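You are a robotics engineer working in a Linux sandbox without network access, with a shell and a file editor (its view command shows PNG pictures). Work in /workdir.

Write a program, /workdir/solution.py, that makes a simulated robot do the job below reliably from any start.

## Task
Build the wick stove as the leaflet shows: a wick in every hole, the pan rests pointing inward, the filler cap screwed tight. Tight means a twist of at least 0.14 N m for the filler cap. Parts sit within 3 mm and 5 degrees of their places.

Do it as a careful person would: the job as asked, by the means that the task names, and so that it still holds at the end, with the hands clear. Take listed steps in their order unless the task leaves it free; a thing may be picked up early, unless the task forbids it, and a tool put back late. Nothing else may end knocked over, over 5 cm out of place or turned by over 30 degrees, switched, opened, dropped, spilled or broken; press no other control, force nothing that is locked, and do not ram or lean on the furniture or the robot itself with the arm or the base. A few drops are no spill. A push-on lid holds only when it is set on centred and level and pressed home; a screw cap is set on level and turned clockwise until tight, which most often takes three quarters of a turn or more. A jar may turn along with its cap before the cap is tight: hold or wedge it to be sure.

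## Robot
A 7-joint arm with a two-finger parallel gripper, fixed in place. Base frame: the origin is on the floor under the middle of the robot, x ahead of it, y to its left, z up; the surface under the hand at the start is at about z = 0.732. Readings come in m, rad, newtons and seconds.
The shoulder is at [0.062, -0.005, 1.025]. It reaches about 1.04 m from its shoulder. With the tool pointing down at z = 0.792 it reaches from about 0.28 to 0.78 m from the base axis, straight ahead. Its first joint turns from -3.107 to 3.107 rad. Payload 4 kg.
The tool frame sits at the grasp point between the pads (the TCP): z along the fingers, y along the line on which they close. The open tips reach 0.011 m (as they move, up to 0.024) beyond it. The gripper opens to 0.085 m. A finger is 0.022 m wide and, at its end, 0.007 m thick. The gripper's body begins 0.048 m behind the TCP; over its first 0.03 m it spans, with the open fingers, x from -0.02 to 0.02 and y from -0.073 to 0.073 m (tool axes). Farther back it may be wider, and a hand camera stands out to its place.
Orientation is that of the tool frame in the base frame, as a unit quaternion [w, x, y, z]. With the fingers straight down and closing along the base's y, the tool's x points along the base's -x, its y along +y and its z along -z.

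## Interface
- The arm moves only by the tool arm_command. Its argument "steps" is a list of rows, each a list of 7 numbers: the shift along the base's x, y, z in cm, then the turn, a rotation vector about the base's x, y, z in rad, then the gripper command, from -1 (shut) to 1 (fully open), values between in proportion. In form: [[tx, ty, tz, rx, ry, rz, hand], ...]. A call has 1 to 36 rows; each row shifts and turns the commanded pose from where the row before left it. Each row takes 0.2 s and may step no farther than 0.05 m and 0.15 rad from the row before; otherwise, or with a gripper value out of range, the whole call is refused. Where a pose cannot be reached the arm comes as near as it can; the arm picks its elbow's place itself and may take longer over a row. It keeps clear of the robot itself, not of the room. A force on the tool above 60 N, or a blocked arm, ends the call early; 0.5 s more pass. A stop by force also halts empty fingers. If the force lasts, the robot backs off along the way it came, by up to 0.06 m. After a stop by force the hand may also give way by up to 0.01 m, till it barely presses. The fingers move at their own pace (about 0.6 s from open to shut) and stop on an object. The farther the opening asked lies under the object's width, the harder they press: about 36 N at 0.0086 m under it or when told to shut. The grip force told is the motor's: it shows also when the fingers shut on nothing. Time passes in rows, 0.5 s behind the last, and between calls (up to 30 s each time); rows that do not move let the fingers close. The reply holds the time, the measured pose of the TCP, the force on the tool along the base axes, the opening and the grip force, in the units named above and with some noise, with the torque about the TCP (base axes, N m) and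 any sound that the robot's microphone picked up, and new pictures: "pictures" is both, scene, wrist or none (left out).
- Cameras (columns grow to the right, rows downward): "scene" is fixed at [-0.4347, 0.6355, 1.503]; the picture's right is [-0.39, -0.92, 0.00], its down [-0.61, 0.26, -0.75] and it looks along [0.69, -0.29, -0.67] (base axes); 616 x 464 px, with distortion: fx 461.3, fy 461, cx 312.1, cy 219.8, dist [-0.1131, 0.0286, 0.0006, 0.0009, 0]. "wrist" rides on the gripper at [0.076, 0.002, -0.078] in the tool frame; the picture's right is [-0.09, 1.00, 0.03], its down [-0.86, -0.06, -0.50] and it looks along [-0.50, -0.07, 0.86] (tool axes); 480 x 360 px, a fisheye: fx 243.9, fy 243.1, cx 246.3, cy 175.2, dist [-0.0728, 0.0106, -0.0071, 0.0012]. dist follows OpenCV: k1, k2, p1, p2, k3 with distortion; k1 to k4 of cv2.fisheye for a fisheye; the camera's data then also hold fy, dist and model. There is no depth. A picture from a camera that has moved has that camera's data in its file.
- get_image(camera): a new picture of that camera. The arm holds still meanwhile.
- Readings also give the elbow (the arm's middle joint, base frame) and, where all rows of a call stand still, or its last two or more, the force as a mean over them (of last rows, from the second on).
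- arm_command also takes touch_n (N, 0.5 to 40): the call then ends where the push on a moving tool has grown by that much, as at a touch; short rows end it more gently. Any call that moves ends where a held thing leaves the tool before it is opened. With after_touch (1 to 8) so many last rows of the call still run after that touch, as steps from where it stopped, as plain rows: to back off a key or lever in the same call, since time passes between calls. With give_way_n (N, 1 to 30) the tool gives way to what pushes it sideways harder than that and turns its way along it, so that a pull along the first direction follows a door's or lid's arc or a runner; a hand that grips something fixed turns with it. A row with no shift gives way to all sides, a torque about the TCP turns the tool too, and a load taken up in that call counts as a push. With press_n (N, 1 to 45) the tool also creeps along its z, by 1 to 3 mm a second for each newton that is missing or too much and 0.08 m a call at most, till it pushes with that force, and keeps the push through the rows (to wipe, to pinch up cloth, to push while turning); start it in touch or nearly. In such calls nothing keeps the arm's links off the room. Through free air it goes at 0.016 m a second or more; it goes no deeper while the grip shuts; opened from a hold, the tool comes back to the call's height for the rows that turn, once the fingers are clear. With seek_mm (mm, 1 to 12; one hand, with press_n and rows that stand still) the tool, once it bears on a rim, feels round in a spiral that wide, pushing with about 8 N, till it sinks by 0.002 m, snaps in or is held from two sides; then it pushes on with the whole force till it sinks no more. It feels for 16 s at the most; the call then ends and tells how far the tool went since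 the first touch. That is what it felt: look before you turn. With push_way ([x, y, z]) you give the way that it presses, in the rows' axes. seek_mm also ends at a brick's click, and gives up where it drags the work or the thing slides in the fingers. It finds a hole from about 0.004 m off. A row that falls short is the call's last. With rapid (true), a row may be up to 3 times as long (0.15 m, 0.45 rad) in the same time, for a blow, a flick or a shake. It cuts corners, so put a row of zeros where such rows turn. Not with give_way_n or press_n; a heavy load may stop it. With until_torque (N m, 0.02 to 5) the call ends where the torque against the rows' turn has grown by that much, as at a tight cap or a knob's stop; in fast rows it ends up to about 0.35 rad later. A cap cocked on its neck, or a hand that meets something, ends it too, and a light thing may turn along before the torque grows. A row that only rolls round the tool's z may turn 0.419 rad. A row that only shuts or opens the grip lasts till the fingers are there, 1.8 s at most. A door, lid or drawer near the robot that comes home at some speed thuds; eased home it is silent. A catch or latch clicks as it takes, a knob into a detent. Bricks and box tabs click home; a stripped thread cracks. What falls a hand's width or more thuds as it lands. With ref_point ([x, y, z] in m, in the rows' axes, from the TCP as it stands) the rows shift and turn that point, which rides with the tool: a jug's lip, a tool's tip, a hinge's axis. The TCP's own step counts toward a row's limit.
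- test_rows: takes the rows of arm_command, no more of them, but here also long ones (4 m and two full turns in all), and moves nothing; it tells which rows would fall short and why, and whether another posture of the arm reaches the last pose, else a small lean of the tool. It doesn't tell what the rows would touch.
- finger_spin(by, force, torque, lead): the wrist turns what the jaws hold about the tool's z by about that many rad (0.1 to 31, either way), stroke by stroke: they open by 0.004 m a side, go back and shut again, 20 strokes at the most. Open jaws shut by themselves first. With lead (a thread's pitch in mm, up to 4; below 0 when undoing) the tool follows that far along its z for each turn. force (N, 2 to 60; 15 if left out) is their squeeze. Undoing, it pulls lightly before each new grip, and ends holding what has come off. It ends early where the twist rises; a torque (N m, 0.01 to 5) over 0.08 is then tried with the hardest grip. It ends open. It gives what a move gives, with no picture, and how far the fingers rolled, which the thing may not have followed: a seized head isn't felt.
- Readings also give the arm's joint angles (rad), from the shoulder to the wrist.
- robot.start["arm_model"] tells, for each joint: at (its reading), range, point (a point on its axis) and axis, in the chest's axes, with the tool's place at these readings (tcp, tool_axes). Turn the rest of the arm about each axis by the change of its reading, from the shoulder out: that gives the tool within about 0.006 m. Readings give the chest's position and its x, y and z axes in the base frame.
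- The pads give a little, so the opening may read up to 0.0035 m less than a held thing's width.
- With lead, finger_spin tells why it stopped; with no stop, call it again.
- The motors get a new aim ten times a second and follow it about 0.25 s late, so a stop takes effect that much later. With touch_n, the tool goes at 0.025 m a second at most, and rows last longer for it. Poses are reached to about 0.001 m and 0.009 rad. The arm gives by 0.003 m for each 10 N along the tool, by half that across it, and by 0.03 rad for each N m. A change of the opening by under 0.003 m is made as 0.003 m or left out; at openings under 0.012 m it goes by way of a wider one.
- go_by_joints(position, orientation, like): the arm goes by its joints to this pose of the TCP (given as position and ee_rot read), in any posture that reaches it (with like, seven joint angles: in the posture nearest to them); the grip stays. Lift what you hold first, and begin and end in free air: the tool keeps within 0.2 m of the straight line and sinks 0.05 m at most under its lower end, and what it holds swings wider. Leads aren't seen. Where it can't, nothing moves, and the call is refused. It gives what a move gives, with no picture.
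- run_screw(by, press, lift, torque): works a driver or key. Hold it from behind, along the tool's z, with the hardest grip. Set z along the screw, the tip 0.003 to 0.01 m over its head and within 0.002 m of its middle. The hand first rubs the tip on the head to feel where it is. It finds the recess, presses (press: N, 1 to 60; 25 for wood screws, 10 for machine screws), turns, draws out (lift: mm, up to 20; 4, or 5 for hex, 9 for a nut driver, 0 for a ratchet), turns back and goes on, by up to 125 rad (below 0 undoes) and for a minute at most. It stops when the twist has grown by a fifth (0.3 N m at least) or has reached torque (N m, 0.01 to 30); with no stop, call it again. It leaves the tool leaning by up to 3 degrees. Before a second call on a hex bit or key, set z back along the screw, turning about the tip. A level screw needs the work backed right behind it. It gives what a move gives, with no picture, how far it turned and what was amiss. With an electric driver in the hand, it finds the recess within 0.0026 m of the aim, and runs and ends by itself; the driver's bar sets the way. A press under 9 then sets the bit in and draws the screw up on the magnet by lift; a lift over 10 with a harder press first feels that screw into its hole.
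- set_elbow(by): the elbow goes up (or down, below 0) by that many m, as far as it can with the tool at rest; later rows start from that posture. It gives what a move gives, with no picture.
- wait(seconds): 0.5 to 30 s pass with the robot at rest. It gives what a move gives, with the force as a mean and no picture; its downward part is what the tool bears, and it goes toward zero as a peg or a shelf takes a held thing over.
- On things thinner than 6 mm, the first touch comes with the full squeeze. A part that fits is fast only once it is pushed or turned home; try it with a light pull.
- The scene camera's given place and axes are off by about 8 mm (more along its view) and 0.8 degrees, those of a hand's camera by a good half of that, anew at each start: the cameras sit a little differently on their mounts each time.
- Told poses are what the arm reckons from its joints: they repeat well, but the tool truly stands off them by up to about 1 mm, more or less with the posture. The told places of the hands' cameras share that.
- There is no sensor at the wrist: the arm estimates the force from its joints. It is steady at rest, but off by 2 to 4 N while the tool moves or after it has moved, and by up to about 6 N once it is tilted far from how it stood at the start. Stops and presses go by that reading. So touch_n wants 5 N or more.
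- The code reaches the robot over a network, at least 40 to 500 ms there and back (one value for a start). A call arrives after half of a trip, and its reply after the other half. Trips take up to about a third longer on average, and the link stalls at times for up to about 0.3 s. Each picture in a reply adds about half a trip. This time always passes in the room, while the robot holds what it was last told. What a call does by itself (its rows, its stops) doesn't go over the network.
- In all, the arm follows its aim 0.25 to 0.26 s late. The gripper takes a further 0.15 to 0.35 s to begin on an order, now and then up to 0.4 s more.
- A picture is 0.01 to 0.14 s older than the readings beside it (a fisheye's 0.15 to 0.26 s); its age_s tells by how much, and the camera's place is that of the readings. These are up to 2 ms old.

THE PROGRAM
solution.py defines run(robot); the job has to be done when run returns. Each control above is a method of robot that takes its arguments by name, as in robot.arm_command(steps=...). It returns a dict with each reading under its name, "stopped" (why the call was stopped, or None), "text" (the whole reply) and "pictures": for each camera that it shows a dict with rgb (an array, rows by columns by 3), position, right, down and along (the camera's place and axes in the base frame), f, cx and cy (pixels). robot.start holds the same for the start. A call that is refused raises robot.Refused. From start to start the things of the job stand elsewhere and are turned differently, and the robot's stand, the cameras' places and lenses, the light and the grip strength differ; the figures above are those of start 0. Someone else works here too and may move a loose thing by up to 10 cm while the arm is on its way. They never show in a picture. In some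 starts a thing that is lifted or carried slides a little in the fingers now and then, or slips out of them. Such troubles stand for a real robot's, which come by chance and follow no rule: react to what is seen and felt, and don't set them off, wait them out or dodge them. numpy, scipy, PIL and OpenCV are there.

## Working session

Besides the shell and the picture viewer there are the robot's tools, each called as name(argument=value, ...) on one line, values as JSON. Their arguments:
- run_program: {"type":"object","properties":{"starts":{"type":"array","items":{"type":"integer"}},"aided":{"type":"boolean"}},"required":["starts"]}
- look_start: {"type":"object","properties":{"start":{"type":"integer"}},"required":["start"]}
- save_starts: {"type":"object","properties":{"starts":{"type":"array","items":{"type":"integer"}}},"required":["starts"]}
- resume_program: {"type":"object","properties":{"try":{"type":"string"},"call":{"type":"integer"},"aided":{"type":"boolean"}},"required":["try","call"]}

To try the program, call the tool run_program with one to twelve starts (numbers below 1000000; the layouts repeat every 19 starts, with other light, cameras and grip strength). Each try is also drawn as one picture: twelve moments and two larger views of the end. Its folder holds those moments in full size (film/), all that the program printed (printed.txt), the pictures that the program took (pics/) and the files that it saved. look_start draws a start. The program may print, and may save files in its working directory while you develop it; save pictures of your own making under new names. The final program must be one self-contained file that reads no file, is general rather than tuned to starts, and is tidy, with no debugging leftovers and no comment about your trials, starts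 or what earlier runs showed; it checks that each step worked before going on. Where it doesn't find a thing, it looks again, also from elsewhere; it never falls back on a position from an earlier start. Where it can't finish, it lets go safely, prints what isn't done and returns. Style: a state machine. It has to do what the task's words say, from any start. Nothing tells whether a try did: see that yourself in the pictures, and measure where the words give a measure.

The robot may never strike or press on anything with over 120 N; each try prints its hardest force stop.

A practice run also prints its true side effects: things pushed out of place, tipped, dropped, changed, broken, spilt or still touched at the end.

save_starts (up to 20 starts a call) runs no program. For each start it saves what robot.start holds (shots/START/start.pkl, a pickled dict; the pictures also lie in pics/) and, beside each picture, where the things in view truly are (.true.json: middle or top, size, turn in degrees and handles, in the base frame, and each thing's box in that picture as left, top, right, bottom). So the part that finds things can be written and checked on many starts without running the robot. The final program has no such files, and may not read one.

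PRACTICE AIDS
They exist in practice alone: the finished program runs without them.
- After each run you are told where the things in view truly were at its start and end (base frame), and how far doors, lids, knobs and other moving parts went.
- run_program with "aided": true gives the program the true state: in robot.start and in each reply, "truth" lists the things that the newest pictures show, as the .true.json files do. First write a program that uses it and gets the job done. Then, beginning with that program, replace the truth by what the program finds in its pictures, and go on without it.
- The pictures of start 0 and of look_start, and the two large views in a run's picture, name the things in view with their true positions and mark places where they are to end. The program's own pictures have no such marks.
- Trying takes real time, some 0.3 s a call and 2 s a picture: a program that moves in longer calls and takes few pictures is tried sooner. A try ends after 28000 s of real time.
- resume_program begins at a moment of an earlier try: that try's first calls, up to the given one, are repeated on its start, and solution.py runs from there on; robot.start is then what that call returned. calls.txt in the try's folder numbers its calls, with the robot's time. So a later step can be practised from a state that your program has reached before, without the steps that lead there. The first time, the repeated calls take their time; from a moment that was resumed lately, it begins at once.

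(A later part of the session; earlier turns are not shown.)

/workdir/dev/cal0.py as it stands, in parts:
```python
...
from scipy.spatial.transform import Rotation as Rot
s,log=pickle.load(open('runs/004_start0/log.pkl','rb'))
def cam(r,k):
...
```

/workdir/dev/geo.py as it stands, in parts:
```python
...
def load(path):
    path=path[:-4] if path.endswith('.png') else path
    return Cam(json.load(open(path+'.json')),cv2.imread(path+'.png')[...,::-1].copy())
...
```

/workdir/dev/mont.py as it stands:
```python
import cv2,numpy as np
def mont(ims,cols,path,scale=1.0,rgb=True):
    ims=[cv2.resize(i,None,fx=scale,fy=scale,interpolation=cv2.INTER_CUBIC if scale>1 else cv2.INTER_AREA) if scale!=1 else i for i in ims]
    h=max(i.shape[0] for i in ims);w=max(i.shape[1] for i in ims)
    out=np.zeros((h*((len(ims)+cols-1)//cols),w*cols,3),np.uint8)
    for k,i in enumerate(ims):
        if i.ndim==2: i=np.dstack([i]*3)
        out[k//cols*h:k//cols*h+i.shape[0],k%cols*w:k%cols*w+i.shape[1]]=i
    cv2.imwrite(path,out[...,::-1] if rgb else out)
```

View /workdir/pics/a.png

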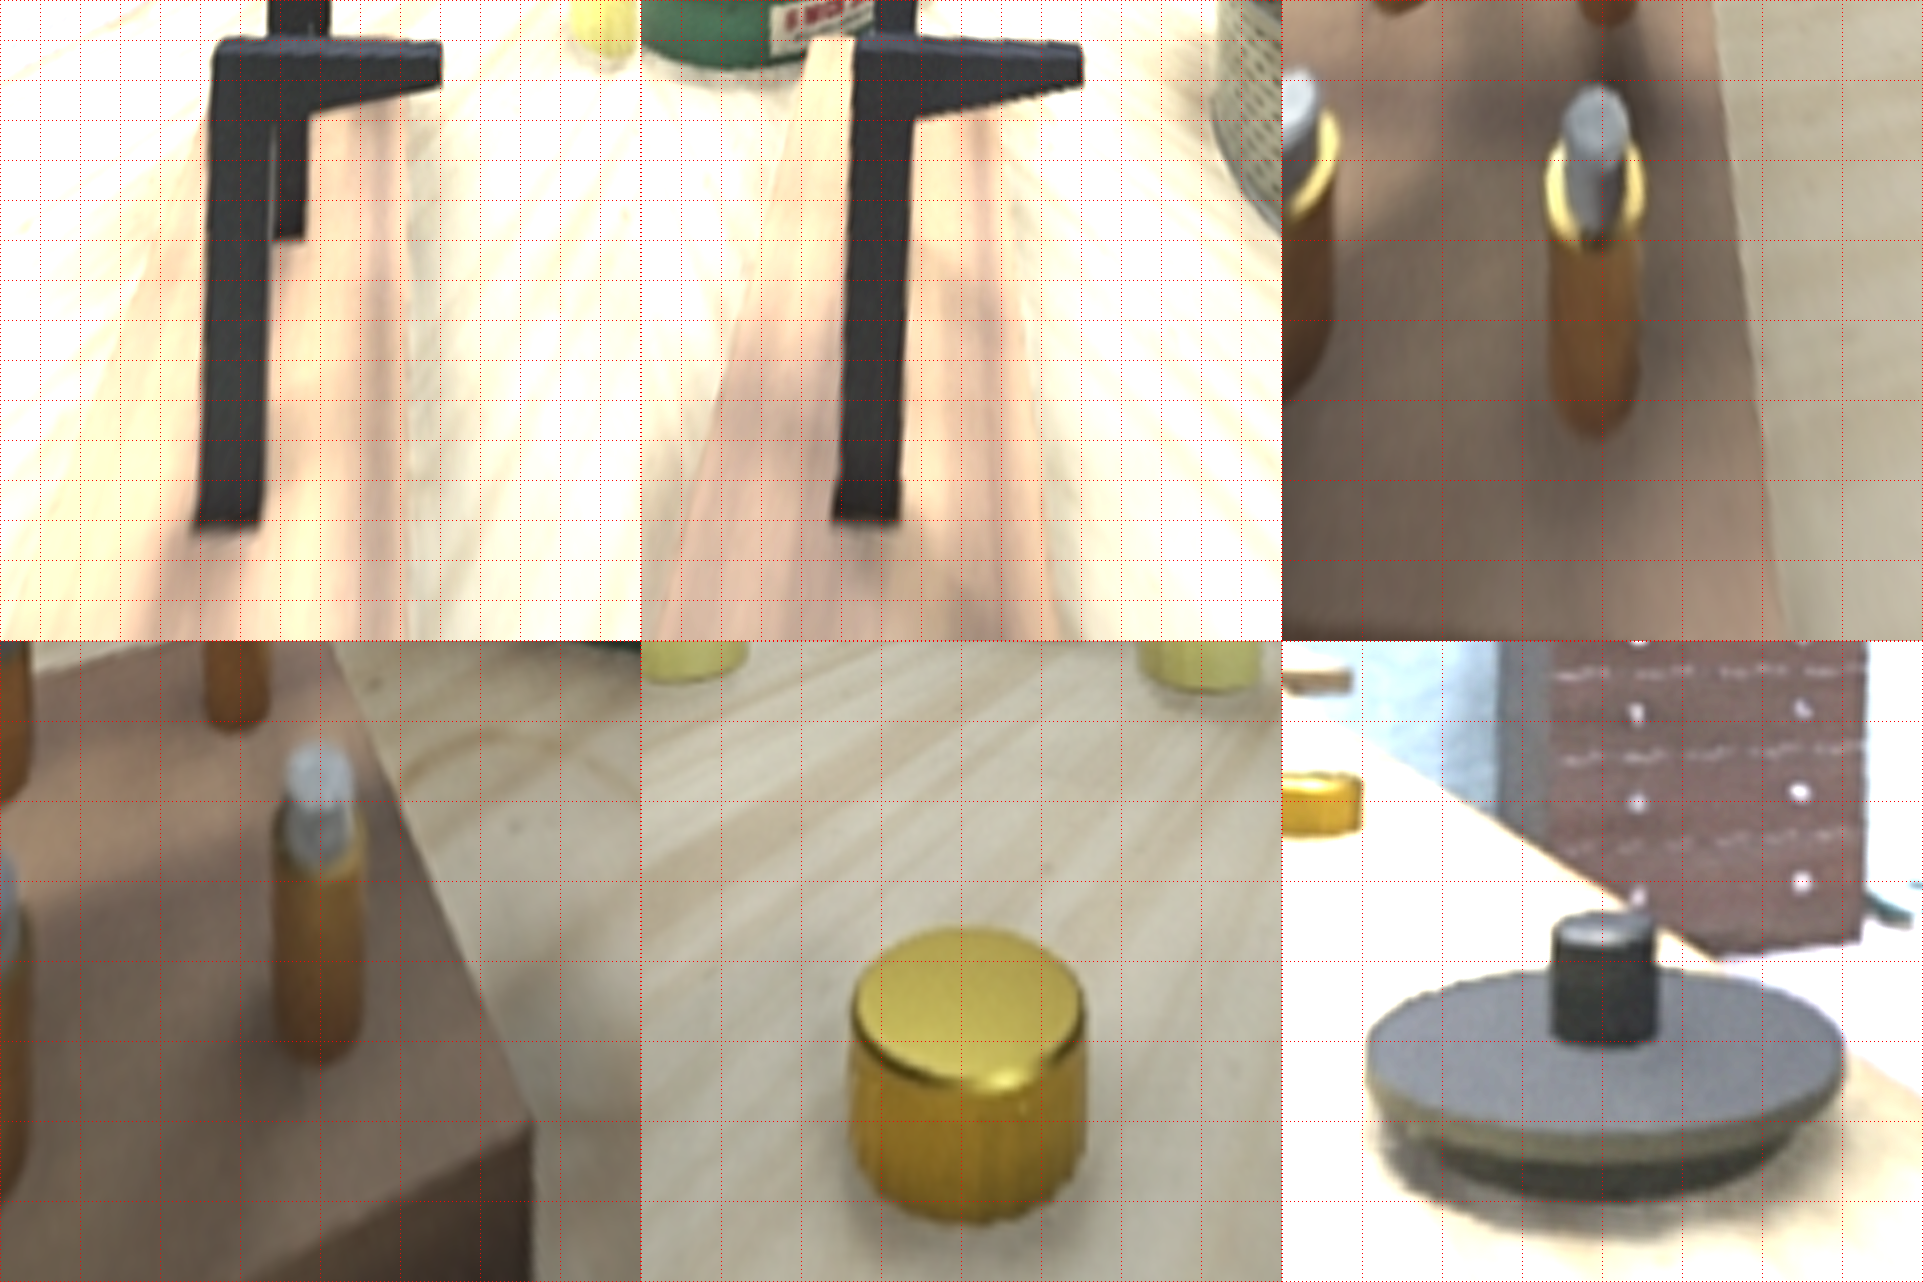

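```bash
cd /workdir; cat > dev/explib.py <<'EOF'
import numpy as np, pickle
from scipy.spatial.transform import Rotation as Rot
def down(yaw,pitch=0,roll=0):
    return Rot.from_euler('z',yaw,degrees=True)*Rot.from_euler('y',-pitch,degrees=True)*Rot.from_euler('x',roll,degrees=True)*Rot.from_quat([0,1,0,0])
class A:
    def __init__(s,robot):
        s.robot=robot;s.r=robot.start;s.g=1;s.log=[];s.yaw=0
        s.sync()
    def sync(s):
        q=s.r['ee_rot'];s.R=Rot.from_quat([q[1],q[2],q[3],q[0]]);s.p=np.array(s.r['position'])
        x=-s.R.apply([1,0,0]);y=np.degrees(np.arctan2(x[1],x[0]));az=np.degrees(np.arctan2(s.p[1],s.p[0]-0.06))
        s.yaw=az-170+(y-az+170+180)%360-180
    def note(s,r,tag):
        s.r=r;s.sync();r['tag']=tag
        if r.get('pictures'): s.log.append(r)
        extra=[l for l in r['text'].split('\n') if l.split(':')[0] not in ('time_s','position','ee_rot','ft_force','mean force','torque','finger_gap','grip_force','joint angles','elbow','chest position','chest axes',"joints allow a turn about the tool's z of")]
        if tag or extra: print(tag,r['position'],round(s.yaw),r.get('mean force',r['ft_force']),r['torque'],r['finger_gap'],r['grip_force'],r['stopped'] or '',' '.join(extra)[:300])
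        return r
    def go(s,p,yaw=None,gap=None,pic='none',tag='',step=0.04,pitch=0,**kw):
        if gap is not None: s.g=float(np.clip(gap/0.0425-1,-1,1))
        yaw=s.yaw if yaw is None else yaw
        d=np.array(p)-s.p
        n=int(max(1,np.ceil(np.linalg.norm(d)/step),np.ceil(abs(yaw-s.yaw)/8)))
        e=(down(s.yaw).inv()*s.R).as_rotvec(); e1=(down(yaw).inv()*down(yaw,pitch)).as_rotvec()
        n=int(max(n,np.ceil(np.hypot(np.linalg.norm(e-e1),np.radians(yaw-s.yaw))/0.14)))
        Rs=[down(s.yaw+(yaw-s.yaw)*t)*Rot.from_rotvec(e*(1-t)+e1*t) for t in np.linspace(0,1,n+1)]
        rows=[list(d*100/n)+list((Rs[i+1]*Rs[i].inv()).as_rotvec())+[s.g] for i in range(n)]
        if pic!='none': rows+=[[0]*6+[s.g]]*2
        while len(rows)>36:
            s.robot.arm_command(steps=rows[:30],pictures='none'); rows=rows[30:]
        return s.note(s.robot.arm_command(steps=rows,pictures=pic,**kw),tag)
    def at(s,p,yaw,tag='',pic='none'):
        s.go(p,yaw)
        for i in range(2):
            e=np.array(p)-s.p
            if np.abs(e).max()<0.00025: break
            s.go(p,yaw)
        return s.go(p,yaw,pic=pic,tag=tag)
    def grip(s,gap,tag='',pic='none'):
        s.g=float(np.clip(gap/0.0425-1,-1,1))
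        return s.note(s.robot.arm_command(steps=[[0]*6+[s.g]]*3,pictures=pic),tag)
    def still(s,n,tag='',pic='none',**kw):
        return s.note(s.robot.arm_command(steps=[[0]*6+[s.g]]*n,pictures=pic,**kw),tag)
    def save(s): pickle.dump((s.robot.start,s.log),open('log.pkl','wb'))
def P(xy,z): return np.array([xy[0],xy[1],z])
Z0=0.7322;T=np.array([0.40287,0.42379]);YAW=34.1
def on(r,a): return T+r*np.array([np.cos(np.radians(YAW+a)),np.sin(np.radians(YAW+a))])
EOF
cat dev/explib.py > solution.py; cat >> solution.py <<'EOF'
def run(robot):
    a=A(robot)
    cap=(0.484,0.0711)
    a.go(P(cap,0.95),-20,gap=0.05,tag='above')
    for i in range(3): a.still(1,tag='still')
    for i in range(3): a.go(P(cap,0.95),-20,tag='again')
    a.at(P(cap,Z0+0.06),-20,pic='wrist',tag='pre')
    a.at(P(cap,Z0+0.027),-20,pic='wrist',tag='at')
    a.grip(0,'grip',pic='wrist')
    a.go(P(cap,0.95),pic='wrist',tag='lift')
    N=on(0.094,-90)
    a.go(P(N,0.95),-56+90)
    a.at(P(N,Z0+0.027+0.075),-56+90,pic='wrist',tag='over')
    a.go(P(N,Z0+0.027+0.05),step=0.002,touch_n=6,tag='touch',pic='wrist')
    a.still(3,'still')
    for i in range(3):
        r=a.note(robot.finger_spin(by=6.0,force=20,torque=0.2,lead=2.5),'spin')
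        print(r['text'])
        a.g=r['finger_gap']/0.0425-1
        a.still(1,pic='wrist',tag='after')
        if 'twist' in r['text']: break
    a.go(a.p+[0,0,0.05],gap=0.05,pic='wrist',tag='up')
    a.save()
EOF
```

```text
(no output)
```

run_program(starts=[0])

```text
start 0: the program ran to its end; ended at 119 s after 31 calls; force stops 0; side effects: none; picture: runs/005_start0/film.png
truly, at the start (base frame, m): stove tank middle [0.403, 0.424, 0.772], turned 34.0 degrees; stove wick middle [0.112, 0.547, 0.767], turned 123.0 degrees; stove wick middle [0.136, 0.515, 0.767], turned -160.0 degrees; stove wick middle [0.16, 0.483, 0.767], turned -74.0 degrees; stove wick middle [0.184, 0.451, 0.767], turned 55.0 degrees; stove wick middle [0.147, 0.574, 0.767], turned 4.0 degrees; stove wick middle [0.171, 0.541, 0.767], turned 49.0 degrees; stove wick middle [0.195, 0.509, 0.767], turned 85.0 degrees; stove wick middle [0.219, 0.477, 0.767], turned -166.0 degrees; wide flame sleeve middle [0.702, 0.289, 0.775], turned -83.0 degrees; narrow flame sleeve middle [-0.032, 0.568, 0.777], turned 83.0 degrees; wind shield middle [0.251, 0.662, 0.78], turned 131.0 degrees; flame spreader middle [0.318, 0.2, 0.745], turned -34.0 degrees; pan rest middle [0.527, 0.282, 0.809], turned -176.0 degrees; pan rest middle [0.53, 0.227, 0.809], turned -176.0 degrees; pan rest middle [0.534, 0.172, 0.809], turned -176.0 degrees
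truly, at the end (base frame, m): stove tank middle [0.402, 0.425, 0.772], turned 34.0 degrees; stove wick middle [0.112, 0.547, 0.767], turned 123.0 degrees; stove wick middle [0.136, 0.515, 0.767], turned -160.0 degrees; stove wick middle [0.16, 0.483, 0.767], turned -74.0 degrees; stove wick middle [0.184, 0.451, 0.767], turned 55.0 degrees; stove wick middle [0.147, 0.574, 0.767], turned 4.0 degrees; stove wick middle [0.171, 0.541, 0.767], turned 49.0 degrees; stove wick middle [0.195, 0.509, 0.767], turned 85.0 degrees; stove wick middle [0.219, 0.477, 0.767], turned -166.0 degrees; wide flame sleeve middle [0.702, 0.289, 0.775], turned -83.0 degrees; narrow flame sleeve middle [-0.032, 0.568, 0.777], turned 83.0 degrees; wind shield middle [0.251, 0.662, 0.78], turned 131.0 degrees; flame spreader middle [0.318, 0.2, 0.745], turned -34.0 degrees; pan rest middle [0.527, 0.282, 0.809], turned -176.0 degrees; pan rest middle [0.53, 0.227, 0.809], turned -176.0 degrees; pan rest middle [0.534, 0.172, 0.809], turned -176.0 degrees
0.0297 35.8  
touch [0.4557, 0.3464, 0.8206] 34 [2.2, -0.6, 2.0] [0.2, 0.31, 0.07] 0.0297 36.0 stopped in row 11: the force on the tool changed by as much as was asked; the commanded pose now lies on the row's line, as far along as the tool got stopped in row 11: the force on the tool changed by as much as was asked; the commanded pose now lies on the row's line, as far along as the tool got
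still [0.4557, 0.3464, 0.8206] 34 [2.1, -0.65, 1.77] [0.06, 0.23, 0.05] 0.0297 35.1  
spin [0.4558, 0.3464, 0.818] -130 [1.04, -0.01, 1.01] [0.11, 0.0, -0.09] 0.0448 0.1  fingers rolled: 6.004 strokes: 3
time_s: 57.9
position: [0.4558, 0.3464, 0.818]
ee_rot: [0.0, 0.906, 0.423, 0.003]
ft_force: [0.9, 0.1, 1.0]
mean force: [1.04, -0.01, 1.01]
torque: [0.11, 0.0, -0.09]
finger_gap: 0.0448
grip_force: 0.1
joint angles: [0.778, 0.747, 0.101, 1.538, -0.091, 0.855, 0.23]
elbow: [0.2679, 0.1969, 1.3328]
chest position: [-0.0, -0.0001, 1.0246]
chest axes: [[1.0, 0.0, 0.0], [0.0, 1.0, 0.0], [0.0, 0.0, 1.0]]
fingers rolled: 6.004
strokes: 3
after [0.4558, 0.3464, 0.818] -130 [0.94, -0.02, 1.01] [0.12, 0.01, -0.1] 0.0448 0.0  
spin [0.4553, 0.3464, 0.8155] -294 [1.01, 0.73, 0.43] [-0.2, 0.01, -0.1] 0.0448 0.1  fingers rolled: 6.004 strokes: 3
time_s: 81.6
position: [0.4553, 0.3464, 0.8155]
ee_rot: [0.006, -0.546, 0.838, -0.004]
ft_force: [0.9, 0.7, 0.5]
mean force: [1.01, 0.73, 0.43]
torque: [-0.2, 0.01, -0.1]
finger_gap: 0.0448
grip_force: 0.1
joint angles: [1.112, 0.827, 0.674, 1.56, -0.586, 0.953, -2.241]
elbow: [0.204, 0.277, 1.3068]
chest position: [-0.0, -0.0001, 1.0246]
chest axes: [[1.0, 0.0, 0.0], [0.0, 1.0, 0.0], [0.0, 0.0, 1.0]]
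fingers rolled: 6.004
strokes: 3
after [0.4554, 0.3464, 0.8156] -294 [0.9, 0.7, 0.47] [-0.19, 0.0, -0.11] 0.0448 0.0  
spin [0.4553, 0.3467, 0.8128] -278 [0.39, 0.3, 0.72] [-0.07, 0.01, -0.06] 0.0443 0.0  fingers rolled: 6.004 strokes: 3
time_s: 115.5
position: [0.4553, 0.3467, 0.8128]
ee_rot: [0.006, -0.657, 0.754, -0.008]
ft_force: [0.3, 0.4, 0.7]
mean force: [0.39, 0.3, 0.72]
torque: [-0.07, 0.01, -0.06]
finger_gap: 0.0443
grip_force: 0.0
joint angles: [1.04, 0.798, 0.529, 1.562, -0.459, 0.895, -2.065]
elbow: [0.2189, 0.2581, 1.3169]
chest position: [-0.0, -0.0001, 1.0246]
chest axes: [[1.0, 0.0, 0.0], [0.0, 1.0, 0.0], [0.0, 0.0, 1.0]]
fingers rolled: 6.004
strokes: 3
after [0.4553, 0.3467, 0.8127] -278 [0.35, 0.26, 0.67] [-0.05, 0.02, -0.06] 0.0443 0.1  
up [0.4553, 0.3465, 0.8633] -278 [1.24, -0.47, 0.48] [-0.04, 0.13, -0.11] 0.0505 0.0
```

```bash
cd /workdir; head -14 runs/005_start0/printed.txt | cut -c1-170; cat > dev/show.py <<'EOF'
import sys,pickle
from mont import *
s,log=pickle.load(open(sys.argv[1]+'/log.pkl','rb'))
idx=eval(sys.argv[2]) if len(sys.argv)>2 else range(len(log))
sc=float(sys.argv[3]) if len(sys.argv)>3 else 1.3
ims=[]
for i in idx:
    r=log[i];im=r['pictures']['wrist']['rgb'][60:330,90:400].copy()
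    cv2.putText(im,f"{i} {r.get('tag','')}",(2,12),0,0.4,(255,255,0));ims.append(im)
mont(ims,4,'pics/a.png',sc)
EOF
python3 dev/show.py runs/005_start0
```

```text
above [0.4837, 0.0708, 0.9492] -20 [0.3, 0.0, 1.1] [-0.08, -0.05, -0.05] 0.0505 0.0  
still [0.4833, 0.071, 0.9496] -20 [0.29, -0.15, 0.87] [-0.04, 0.0, -0.04] 0.0505 0.0  
still [0.4833, 0.071, 0.9495] -20 [0.32, -0.16, 0.89] [-0.06, 0.0, -0.05] 0.0505 0.0  
still [0.4833, 0.071, 0.9496] -20 [0.31, -0.18, 0.85] [-0.04, 0.0, -0.04] 0.0505 0.0  
again [0.4844, 0.0719, 0.9506] -20 [-0.1, -0.5, 0.6] [0.05, -0.05, -0.01] 0.0505 0.0  
again [0.4839, 0.0707, 0.9497] -20 [0.4, -0.3, 1.4] [0.04, 0.04, -0.06] 0.0505 0.1  
again [0.4841, 0.0707, 0.9496] -20 [0.6, -0.3, 1.5] [0.0, 0.06, -0.04] 0.0505 0.2  
pre [0.4845, 0.0709, 0.7926] -20 [-0.65, -0.55, 0.83] [-0.02, -0.24, -0.02] 0.0505 0.0  
at [0.4839, 0.0716, 0.7591] -20 [0.01, 1.19, 0.72] [-0.22, -0.06, -0.11] 0.0505 0.1  
grip [0.4839, 0.0716, 0.759] -20 [0.05, 1.29, 0.7] [-0.22, -0.07, -0.1] 0.0297 35.8  
lift [0.4837, 0.0711, 0.9505] -20 [-0.22, -0.35, 0.99] [-0.03, -0.13, 0.0] 0.0297 35.7  
over [0.4555, 0.3463, 0.8343] 34 [1.19, -0.57, 1.65] [0.07, -0.04, 0.01] 0.0297 35.8  
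touch [0.4557, 0.3464, 0.8206] 34 [2.2, -0.6, 2.0] [0.2, 0.31, 0.07] 0.0297 36.0 stopped in row 11: the force on the tool changed by as much as was asked; the commanded p
still [0.4557, 0.3464, 0.8206] 34 [2.1, -0.65, 1.77] [0.06, 0.23, 0.05] 0.0297 35.1  
```

View /workdir/pics/a.png

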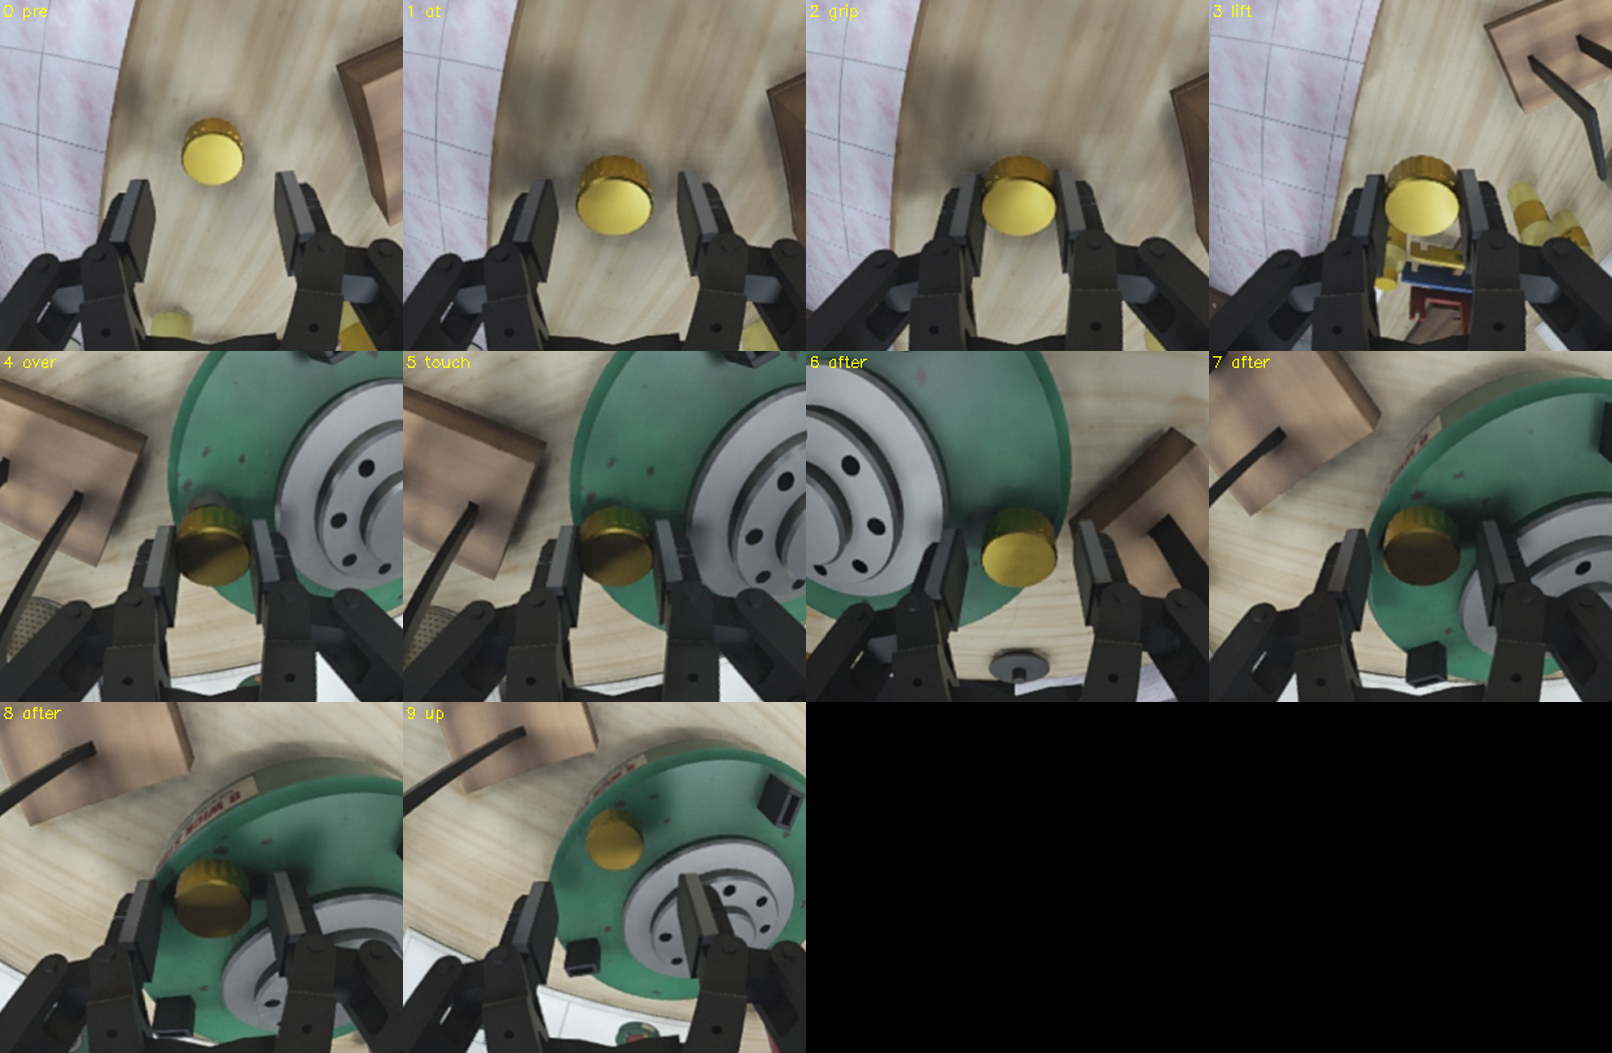

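```bash
cd /workdir; cat dev/explib.py > solution.py; cat >> solution.py <<'EOF'
def run(robot):
    a=A(robot)
    a.g=a.r['finger_gap']/0.0425-1
    for i in range(3):
        r=a.note(robot.finger_spin(by=6.0,force=20,torque=0.2,lead=2.5),'spin')
        print([k for k in r.keys()][12:])
        a.g=r['finger_gap']/0.0425-1
        a.still(1,pic='wrist',tag='after')
        if r['fingers rolled']<5.5: break
    p=a.p.copy()
    a.go(p,-100,tag='back')
    a.grip(0,'grip')
    a.still(3,'still')
    for i in range(10):
        r=a.note(robot.arm_command(steps=[[0,0,0,0,0,-0.02,-1]]+[[0]*6+[-1]]*3,pictures='none'),'turn')
        print(r['joint angles'][6])
        if r['torque'][2]>0.6: break
    a.save()
EOF
```

```text
(no output)
```

resume_program(try="005_start0", call=30)

```text
start 0: the program ran to its end; ended at 156 s after 15 calls; force stops 0; side effects: ws cap is still touched; picture: runs/006_start0/film.png
truly, at the start (base frame, m): stove tank middle [0.403, 0.424, 0.772], turned 34.0 degrees; stove wick middle [0.112, 0.547, 0.767], turned 123.0 degrees; stove wick middle [0.136, 0.515, 0.767], turned -160.0 degrees; stove wick middle [0.16, 0.483, 0.767], turned -74.0 degrees; stove wick middle [0.184, 0.451, 0.767], turned 55.0 degrees; stove wick middle [0.147, 0.574, 0.767], turned 4.0 degrees; stove wick middle [0.171, 0.541, 0.767], turned 49.0 degrees; stove wick middle [0.195, 0.509, 0.767], turned 85.0 degrees; stove wick middle [0.219, 0.477, 0.767], turned -166.0 degrees; wide flame sleeve middle [0.702, 0.289, 0.775], turned -83.0 degrees; narrow flame sleeve middle [-0.032, 0.568, 0.777], turned 83.0 degrees; wind shield middle [0.251, 0.662, 0.78], turned 131.0 degrees; flame spreader middle [0.318, 0.2, 0.745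], turned -34.0 degrees; pan rest middle [0.527, 0.282, 0.809], turned -176.0 degrees; pan rest middle [0.53, 0.227, 0.809], turned -176.0 degrees; pan rest middle [0.534, 0.172, 0.809], turned -176.0 degrees
truly, at the end (base frame, m): stove tank middle [0.403, 0.426, 0.772], turned 33.0 degrees; stove wick middle [0.112, 0.547, 0.767], turned 123.0 degrees; stove wick middle [0.136, 0.515, 0.767], turned -160.0 degrees; stove wick middle [0.16, 0.483, 0.767], turned -74.0 degrees; stove wick middle [0.184, 0.451, 0.767], turned 55.0 degrees; stove wick middle [0.147, 0.574, 0.767], turned 4.0 degrees; stove wick middle [0.171, 0.541, 0.767], turned 49.0 degrees; stove wick middle [0.195, 0.509, 0.767], turned 85.0 degrees; stove wick middle [0.219, 0.477, 0.767], turned -166.0 degrees; wide flame sleeve middle [0.702, 0.289, 0.775], turned -83.0 degrees; narrow flame sleeve middle [-0.032, 0.568, 0.777], turned 83.0 degrees; wind shield middle [0.251, 0.662, 0.78], turned 131.0 degrees; flame spreader middle [0.318, 0.2, 0.745], turned -34.0 degrees; pan rest middle [0.527, 0.282, 0.809], turned -176.0 degrees; pan rest middle [0.53, 0.227, 0.809], turned -176.0 degrees; pan rest middle [0.534, 0.172, 0.809], turned -176.0 degrees
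spin [0.4551, 0.3471, 0.8119] -257 [0.24, 0.21, 0.56] [0.03, -0.06, -0.02] 0.0443 0.0 the twist at the wrist rose to the torque asked for fingers rolled: 0.541 strokes: 2 stopped: the twist at the wrist rose to the torque asked for
['chest position', 'chest axes', 'fingers rolled', 'strokes', 'pictures', 'tag']
after [0.4551, 0.347, 0.8118] -257 [0.34, 0.12, 0.57] [0.02, -0.03, -0.02] 0.0443 0.1  
back [0.4554, 0.3468, 0.812] -100 [0.3, 0.1, -0.1] [-0.02, -0.18, -0.05] 0.0443 0.1  
grip [0.4554, 0.3467, 0.8118] -100 [0.33, 0.05, 0.07] [-0.03, -0.19, -0.06] 0.0297 35.2  
still [0.4554, 0.3467, 0.8118] -100 [0.15, 0.08, 0.07] [-0.03, -0.17, -0.06] 0.0297 35.6  
turn [0.4554, 0.3467, 0.8118] -101 [0.34, -0.3, -0.03] [0.04, -0.18, 0.12] 0.0297 35.3  
0.436
turn [0.4554, 0.3467, 0.8118] -102 [0.24, -0.37, -0.27] [0.11, -0.15, 0.07] 0.0292 35.1  
0.417
turn [0.4554, 0.3467, 0.8118] -103 [-0.12, -0.69, -0.01] [0.12, -0.18, 0.08] 0.0292 35.0  
0.405
turn [0.4554, 0.3467, 0.8118] -104 [-0.33, -0.18, 0.15] [0.11, -0.15, 0.16] 0.0292 34.9  
0.389
turn [0.4554, 0.3466, 0.8118] -105 [-0.34, 0.01, 0.31] [0.03, -0.15, 0.18] 0.0292 34.8  
0.374
turn [0.4554, 0.3466, 0.8118] -106 [0.35, 0.2, 0.43] [0.03, -0.06, 0.3] 0.0289 34.9  
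0.36
turn [0.4557, 0.3467, 0.8119] -107 [0.85, -0.24, 0.1] [0.09, -0.02, 0.38] 0.0289 34.6  
0.344
turn [0.4555, 0.3466, 0.8119] -108 [0.38, -0.56, 0.38] [0.09, -0.1, 0.41] 0.0292 35.0  
0.33
turn [0.4549, 0.3466, 0.8118] -110 [-0.96, -1.82, 1.2] [0.08, -0.02, 0.4] 0.0292 34.3  
0.311
turn [0.4549, 0.3467, 0.8118] -111 [-1.02, -1.78, 1.5] [-0.05, 0.01, 0.37] 0.0292 35.0  
0.3
```

```bash
cd /workdir; cat dev/explib.py > solution.py; cat >> solution.py <<'EOF'
def u(a): return np.array([np.cos(np.radians(a)),np.sin(np.radians(a))])
def run(robot):
    a=A(robot)
    H=0.95
    def wick(w,ang,yaw,off=(0,0)):
        a.go(P(a.p,H));a.go(P(w,H),-53,gap=0.028)
        a.at(P(w,Z0+0.10),-53,pic='wrist',tag='pre')
        a.at(P(w,Z0+0.070),-53)
        a.grip(0,'grip')
        a.go(P(w,Z0+0.12),step=0.01,pic='wrist',tag='lift')
        a.go(P(w,0.9))
        h=on(0.036,ang)+off
        a.go(P(h,0.9),yaw)
        a.at(P(h,Z0+0.07+0.064+0.005),yaw,pic='wrist',tag='over')
        a.go(P(h,Z0+0.07+0.03),step=0.002,touch_n=6,tag='touch',pic='wrist')
        if a.p[2]>Z0+0.07+0.055:
            a.still(3,'seek',pic='wrist',press_n=8,seek_mm=4)
            a.go(P(a.p,Z0+0.07+0.03),step=0.002,touch_n=6,tag='touch',pic='wrist')
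        a.grip(0.022,'open')
        a.go(a.p+[0,0,0.04],pic='wrist',tag='up')
    c=np.array([0.1655,0.5121]);e1=np.array([0.6,-0.8]);e2=np.array([0.8,0.6])
    wick(c+0.06*e1+0.022*e2,0,YAW-90)
    wick(c+0.02*e1+0.022*e2,45,YAW-45,(0.0015,0))
    def ring(c,R,top,seat,yaw,yaw2,gap,depth=0.022):
        o=R*u(yaw+90);zg=top-depth+0.024
        a.go(P(a.p,1.0));a.go(P(c+o,1.0),yaw,gap=gap)
        a.at(P(c+o,Z0+zg+0.04),yaw,pic='wrist',tag='pre')
        a.at(P(c+o,Z0+zg),yaw)
        a.grip(0,'grip',pic='wrist')
        a.go(P(a.p,Z0+zg+0.05),step=0.01)
        a.go(P(a.p,Z0+zg+0.19),pic='wrist',tag='lift')
        o=R*u(yaw2+90)
        a.go(P(T+o,a.p[2]),yaw2)
        a.at(P(T+o,Z0+zg+seat+0.035),yaw2,pic='wrist',tag='over')
        a.go(P(T+o,Z0+zg+seat-0.005),step=0.002,touch_n=6,tag='touch',pic='wrist')
        print('seat',a.p[2]-Z0-zg)
        a.grip(gap,'open')
        a.go(a.p+[0,0,0.06],pic='wrist',tag='up')
    ring(np.array([0.702,0.289]),0.047,0.085,0.062,-20,-20,0.018)
    ring(np.array([-0.032,0.568]),0,0.090,0.070,20,20,0.068,0.014)
    ring(np.array([0.318,0.2]),0,0.025,0.152,-20,-20,0.035,0.011)
    ring(np.array([0.251,0.662]),0.066,0.095,0.050,-200,-200,0.016)
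    a.save()
EOF
```

```text
(no output)
```

run_program(starts=[0])

```text
start 0: the program ran to its end; ended at 221 s after 125 calls; force stops 0; side effects: none; picture: runs/007_start0/film.png
truly, at the start (base frame, m): stove tank middle [0.403, 0.424, 0.772], turned 34.0 degrees; stove wick middle [0.112, 0.547, 0.767], turned 123.0 degrees; stove wick middle [0.136, 0.515, 0.767], turned -160.0 degrees; stove wick middle [0.16, 0.483, 0.767], turned -74.0 degrees; stove wick middle [0.184, 0.451, 0.767], turned 55.0 degrees; stove wick middle [0.147, 0.574, 0.767], turned 4.0 degrees; stove wick middle [0.171, 0.541, 0.767], turned 49.0 degrees; stove wick middle [0.195, 0.509, 0.767], turned 85.0 degrees; stove wick middle [0.219, 0.477, 0.767], turned -166.0 degrees; wide flame sleeve middle [0.702, 0.289, 0.775], turned -83.0 degrees; narrow flame sleeve middle [-0.032, 0.568, 0.777], turned 83.0 degrees; wind shield middle [0.251, 0.662, 0.78], turned 131.0 degrees; flame spreader middle [0.318, 0.2, 0.745], turned -34.0 degrees; pan rest middle [0.527, 0.282, 0.809], turned -176.0 degrees; pan rest middle [0.53, 0.227, 0.809], turned -176.0 degrees; pan rest middle [0.534, 0.172, 0.809], turned -176.0 degrees
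truly, at the end (base frame, m): stove tank middle [0.275, 0.48, 0.772], turned 36.0 degrees; stove wick middle [0.067, 0.577, 0.767], turned 73.0 degrees; stove wick middle [0.078, 0.539, 0.767], turned -175.0 degrees; stove wick middle [0.088, 0.5, 0.767], turned 171.0 degrees; stove wick middle [0.1, 0.462, 0.767], turned 95.0 degrees; stove wick middle [0.11, 0.589, 0.767], turned -32.0 degrees; stove wick middle [0.121, 0.55, 0.767], turned 19.0 degrees; stove wick middle [0.281, 0.516, 0.803], turned 128.0 degrees; stove wick middle [0.304, 0.501, 0.803], turned -166.0 degrees; wide flame sleeve middle [0.502, 0.394, 0.775], turned -91.0 degrees; narrow flame sleeve middle [0.41, 0.421, 0.777], turned 79.0 degrees; wind shield middle [0.404, 0.423, 0.848], turned 132.0 degrees; flame spreader middle [0.3, 0.271, 0.745], turned -34.0 degrees; pan rest middle [0.527, 0.282, 0.809], turned -176.0 degrees; pan rest middle [0.53, 0.227, 0.809], turned -176.0 degrees; pan rest middle [0.534, 0.172, 0.809], turned -176.0 degrees
.31] [-0.08, 0.09, 0.01] 0.0035 32.0  
touch [0.4183, 0.468, 0.8742] -20 [1.07, 1.21, -0.28] [-0.04, 0.18, 0.05] 0.0035 31.9  
seat 0.05500000000000002
open [0.4183, 0.468, 0.8744] -20 [1.03, 0.93, 0.28] [-0.06, 0.17, 0.05] 0.0181 0.0  
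up [0.4185, 0.4676, 0.9345] -20 [0.25, -0.1, 0.71] [0.05, -0.03, -0.07] 0.0181 0.1  
pre [-0.0328, 0.5683, 0.8714] 20 [0.34, 0.28, 0.8] [-0.06, -0.05, 0.09] 0.0683 0.1  
grip [-0.0318, 0.5681, 0.8329] 20 [0.55, -0.24, 0.6] [-0.04, 0.14, 0.03] 0.0559 35.8  
lift [-0.0318, 0.5683, 1.0221] 20 [0.25, 0.24, 0.2] [-0.05, -0.15, -0.07] 0.0559 36.0  
over [0.402, 0.4237, 0.9376] 20 [0.85, 0.0, 0.24] [-0.08, 0.04, -0.05] 0.0556 34.5  
touch [0.4025, 0.4241, 0.8976] 20 [-0.75, 0.77, -0.34] [0.0, -0.21, -0.03] 0.0556 35.4  
seat 0.06539999999999999
open [0.4025, 0.4242, 0.8978] 20 [-0.77, 0.8, 0.07] [-0.01, -0.2, -0.05] 0.068 0.1  
up [0.4021, 0.4235, 0.9585] 20 [1.03, 0.19, 0.61] [0.06, 0.07, -0.03] 0.068 0.1  
pre [0.3183, 0.2, 0.8104] -20 [0.47, -0.18, 0.92] [-0.07, 0.03, -0.03] 0.0348 0.1  
grip [0.3183, 0.2006, 0.7703] -20 [0.54, -1.3, 0.16] [0.06, -0.02, -0.05] 0.0 28.6  
lift [0.3182, 0.2002, 0.9599] -20 [1.06, 0.04, 0.86] [-0.07, 0.11, -0.04] 0.0 28.8  
over [0.4029, 0.4239, 0.957] -20 [0.44, 0.37, 0.57] [-0.17, -0.07, -0.01] 0.0 28.5  
touch [0.4028, 0.4243, 0.9173] -20 [0.61, 0.22, 1.82] [-0.14, 0.09, 0.01] 0.0 29.0  
seat 0.14710000000000004
open [0.4028, 0.4244, 0.9175] -20 [0.74, 0.26, 1.75] [-0.11, 0.13, -0.01] 0.0348 0.1  
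up [0.4023, 0.4238, 0.9775] -20 [0.88, 0.41, 0.44] [-0.12, 0.12, 0.01] 0.0348 0.0  
pre [0.2284, 0.6001, 0.8693] -200 [0.34, -0.56, 0.26] [0.1, -0.2, -0.16] 0.0159 0.1  
grip [0.2282, 0.5997, 0.8293] -200 [-0.03, -1.14, 0.5] [0.13, -0.15, -0.12] 0.0032 31.6  
lift [0.2281, 0.5994, 1.0187] -200 [0.97, -0.28, -0.94] [-0.1, 0.01, 0.03] 0.0032 31.2  
over [0.3798, 0.3618, 0.9142] -200 [0.45, -1.22, 1.71] [0.04, -0.25, 0.0] 0.0032 31.9  
touch [0.38, 0.3623, 0.9118] -200 [1.0, -0.5, 0.5] [-0.01, 0.04, 0.06] 0.0032 31.1 stopped in row 4: the force on the tool changed by as much as was asked; the commanded pose now lies on the row's line, as far along as the tool got stopped in row 4: the force on the tool changed by as much as was asked; the commanded pose now lies on the row's line, as far along as the tool got
seat 0.08260000000000009
open [0.3802, 0.3623, 0.9122] -200 [1.23, -0.58, 1.42] [0.06, 0.06, 0.05] 0.0159 0.1  
up [0.3802, 0.3619, 0.9722] -200 [0.47, 0.5, 0.77] [-0.13, -0.01, -0.02] 0.0159 0.0
```

```bash
cd /workdir; head -28 runs/007_start0/printed.txt | cut -c1-250; python3 dev/show.py runs/007_start0 "range(16)"
```

```text
pre [0.2187, 0.4776, 0.8315] -53 [0.26, 0.06, 1.42] [0.08, -0.17, -0.08] 0.0281 0.1  
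grip [0.2196, 0.4776, 0.8024] -53 [-0.05, 0.81, -0.13] [-0.11, -0.07, -0.05] 0.0119 35.9  
lift [0.2192, 0.4769, 0.8522] -53 [-0.11, 0.32, -0.55] [-0.12, -0.02, -0.1] 0.0119 36.0  
over [0.4327, 0.4438, 0.8711] -56 [0.18, -0.26, 0.09] [-0.04, -0.18, -0.07] 0.0119 35.7  
touch [0.4326, 0.4437, 0.8382] -56 [1.1, 0.2, 3.0] [-0.14, -0.08, -0.06] 0.0119 35.5 stopped in row 20: the force on the tool changed by as much as was asked; the commanded pose now lies on the row's line, as far along as the tool got stopped in row 
open [0.4326, 0.4438, 0.8382] -56 [1.17, 0.4, 2.59] [-0.14, -0.11, -0.06] 0.0224 0.1  
up [0.4328, 0.444, 0.8785] -56 [0.62, 0.05, 1.44] [-0.19, 0.08, 0.04] 0.0224 0.1  
pre [0.1954, 0.5087, 0.8327] -53 [-0.4, 0.37, 0.88] [-0.13, -0.13, -0.08] 0.0284 0.1  
grip [0.1952, 0.5096, 0.8022] -53 [0.44, 0.07, 0.4] [0.01, -0.06, 0.05] 0.0116 35.7  
lift [0.1953, 0.5093, 0.8522] -53 [1.42, -0.69, -0.93] [0.12, 0.15, -0.06] 0.0116 35.9  
over [0.4104, 0.4592, 0.8706] -11 [0.06, 0.03, 0.2] [-0.09, -0.07, 0.01] 0.0116 36.1  
touch [0.4104, 0.4597, 0.8384] -11 [0.0, 0.1, 1.9] [-0.02, 0.03, 0.08] 0.0116 35.4 stopped in row 20: the force on the tool changed by as much as was asked; the commanded pose now lies on the row's line, as far along as the tool got stopped in row 20
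open [0.4109, 0.4596, 0.8383] -11 [0.39, -0.02, 1.29] [-0.05, -0.01, 0.07] 0.0224 0.2  
up [0.411, 0.4593, 0.8786] -11 [-0.13, 0.27, 0.04] [-0.08, -0.12, -0.06] 0.0224 0.1  
 [0.6307, 0.3686, 0.9998] -17 [-0.5, 0.7, 1.6] [-0.21, -0.04, 0.01] 0.0184 0.1  out of reach, approached as far as the arm can: row 7 (row 7: joint 4 at its end (1 is at the shoulder); short by 0.02 m and 0.017 rad)
 [0.6757, 0.3485, 0.9242] -19 [-0.6, 0.5, 0.5] [-0.25, -0.19, 0.07] 0.0184 0.1  out of reach, approached as far as the arm can: row 3 (row 3: joint 4 at its end (1 is at the shoulder); short by 0.012 m and 0.0 rad)
 [0.6892, 0.3426, 0.9005] -19 [1.1, 0.5, 0.2] [-0.07, 0.05, -0.04] 0.0184 0.1  out of reach, approached as far as the arm can: row 1 (row 1: joint 4 at its end (1 is at the shoulder); short by 0.011 m and 0.017 rad)
 [0.6929, 0.3394, 0.8921] -19 [0.7, 0.7, 0.4] [-0.19, 0.02, -0.08] 0.0184 0.0  out of reach, approached as far as the arm can: row 1 (row 1: joint 4 at its end (1 is at the shoulder); short by 0.016 m and 0.017 rad)
pre [0.6972, 0.3368, 0.883] -19 [0.8, 0.9, 1.6] [-0.26, 0.17, -0.01] 0.0184 0.0  out of reach, approached as far as the arm can: row 1 (row 1: joint 4 at its end (1 is at the shoulder); short by 0.011 m and 0.017 rad)
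 [0.7063, 0.3337, 0.8507] -20 [0.2, -0.2, 1.4] [-0.21, -0.05, 0.06] 0.0184 0.1  out of reach, approached as far as the arm can: row 2 (row 2: joint 4 at its end (1 is at the shoulder); short by 0.034 m and 0.017 rad)
 [0.7087, 0.3341, 0.8402] -20 [0.8, -0.7, 1.5] [-0.09, 0.03, -0.06] 0.0184 0.1  out of reach, approached as far as the arm can: row 1 (row 1: joint 4 at its end (1 is at the shoulder); short by 0.023 m and 0.017 rad)
 [0.7114, 0.3319, 0.8289] -20 [0.3, 0.1, 1.9] [-0.11, -0.05, -0.02] 0.0184 0.0  out of reach, approached as far as the arm can: row 1 (row 1: joint 4 at its end (1 is at the shoulder); short by 0.012 m and 0.017 rad)
 [0.7124, 0.3313, 0.8266] -20 [0.6, -0.6, 1.0] [0.01, -0.04, -0.02] 0.0184 0.0  out of reach, approached as far as the arm can: row 1 (row 1: joint 4 at its end (1 is at the shoulder); short by 0.009 m and 0.017 rad)
grip [0.7119, 0.3311, 0.8265] -20 [0.85, 0.14, 1.37] [-0.08, 0.04, -0.06] 0.0035 32.0  
 [0.7104, 0.3308, 0.8432] -20 [0.3, 0.4, 0.0] [-0.18, -0.01, -0.04] 0.0035 31.6  out of reach, approached as far as the arm can: row 3 (row 3: joint 4 at its end (1 is at the shoulder); short by 0.009 m and 0.017 rad)
lift [0.7082, 0.3297, 0.8648] -20 [1.0, 0.0, -1.5] [0.01, 0.1, -0.07] 0.0035 31.9  out of reach, approached as far as the arm can: row 1 (row 1: joint 4 at its end (1 is at the shoulder); short by 0.012 m and 0.017 rad)
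over [0.4182, 0.4675, 0.9172] -20 [1.2, 1.2, -1.31] [-0.08, 0.09, 0.01] 0.0035 32.0  
touch [0.4183, 0.468, 0.8742] -20 [1.07, 1.21, -0.28] [-0.04, 0.18, 0.05] 0.0035 31.9  
```

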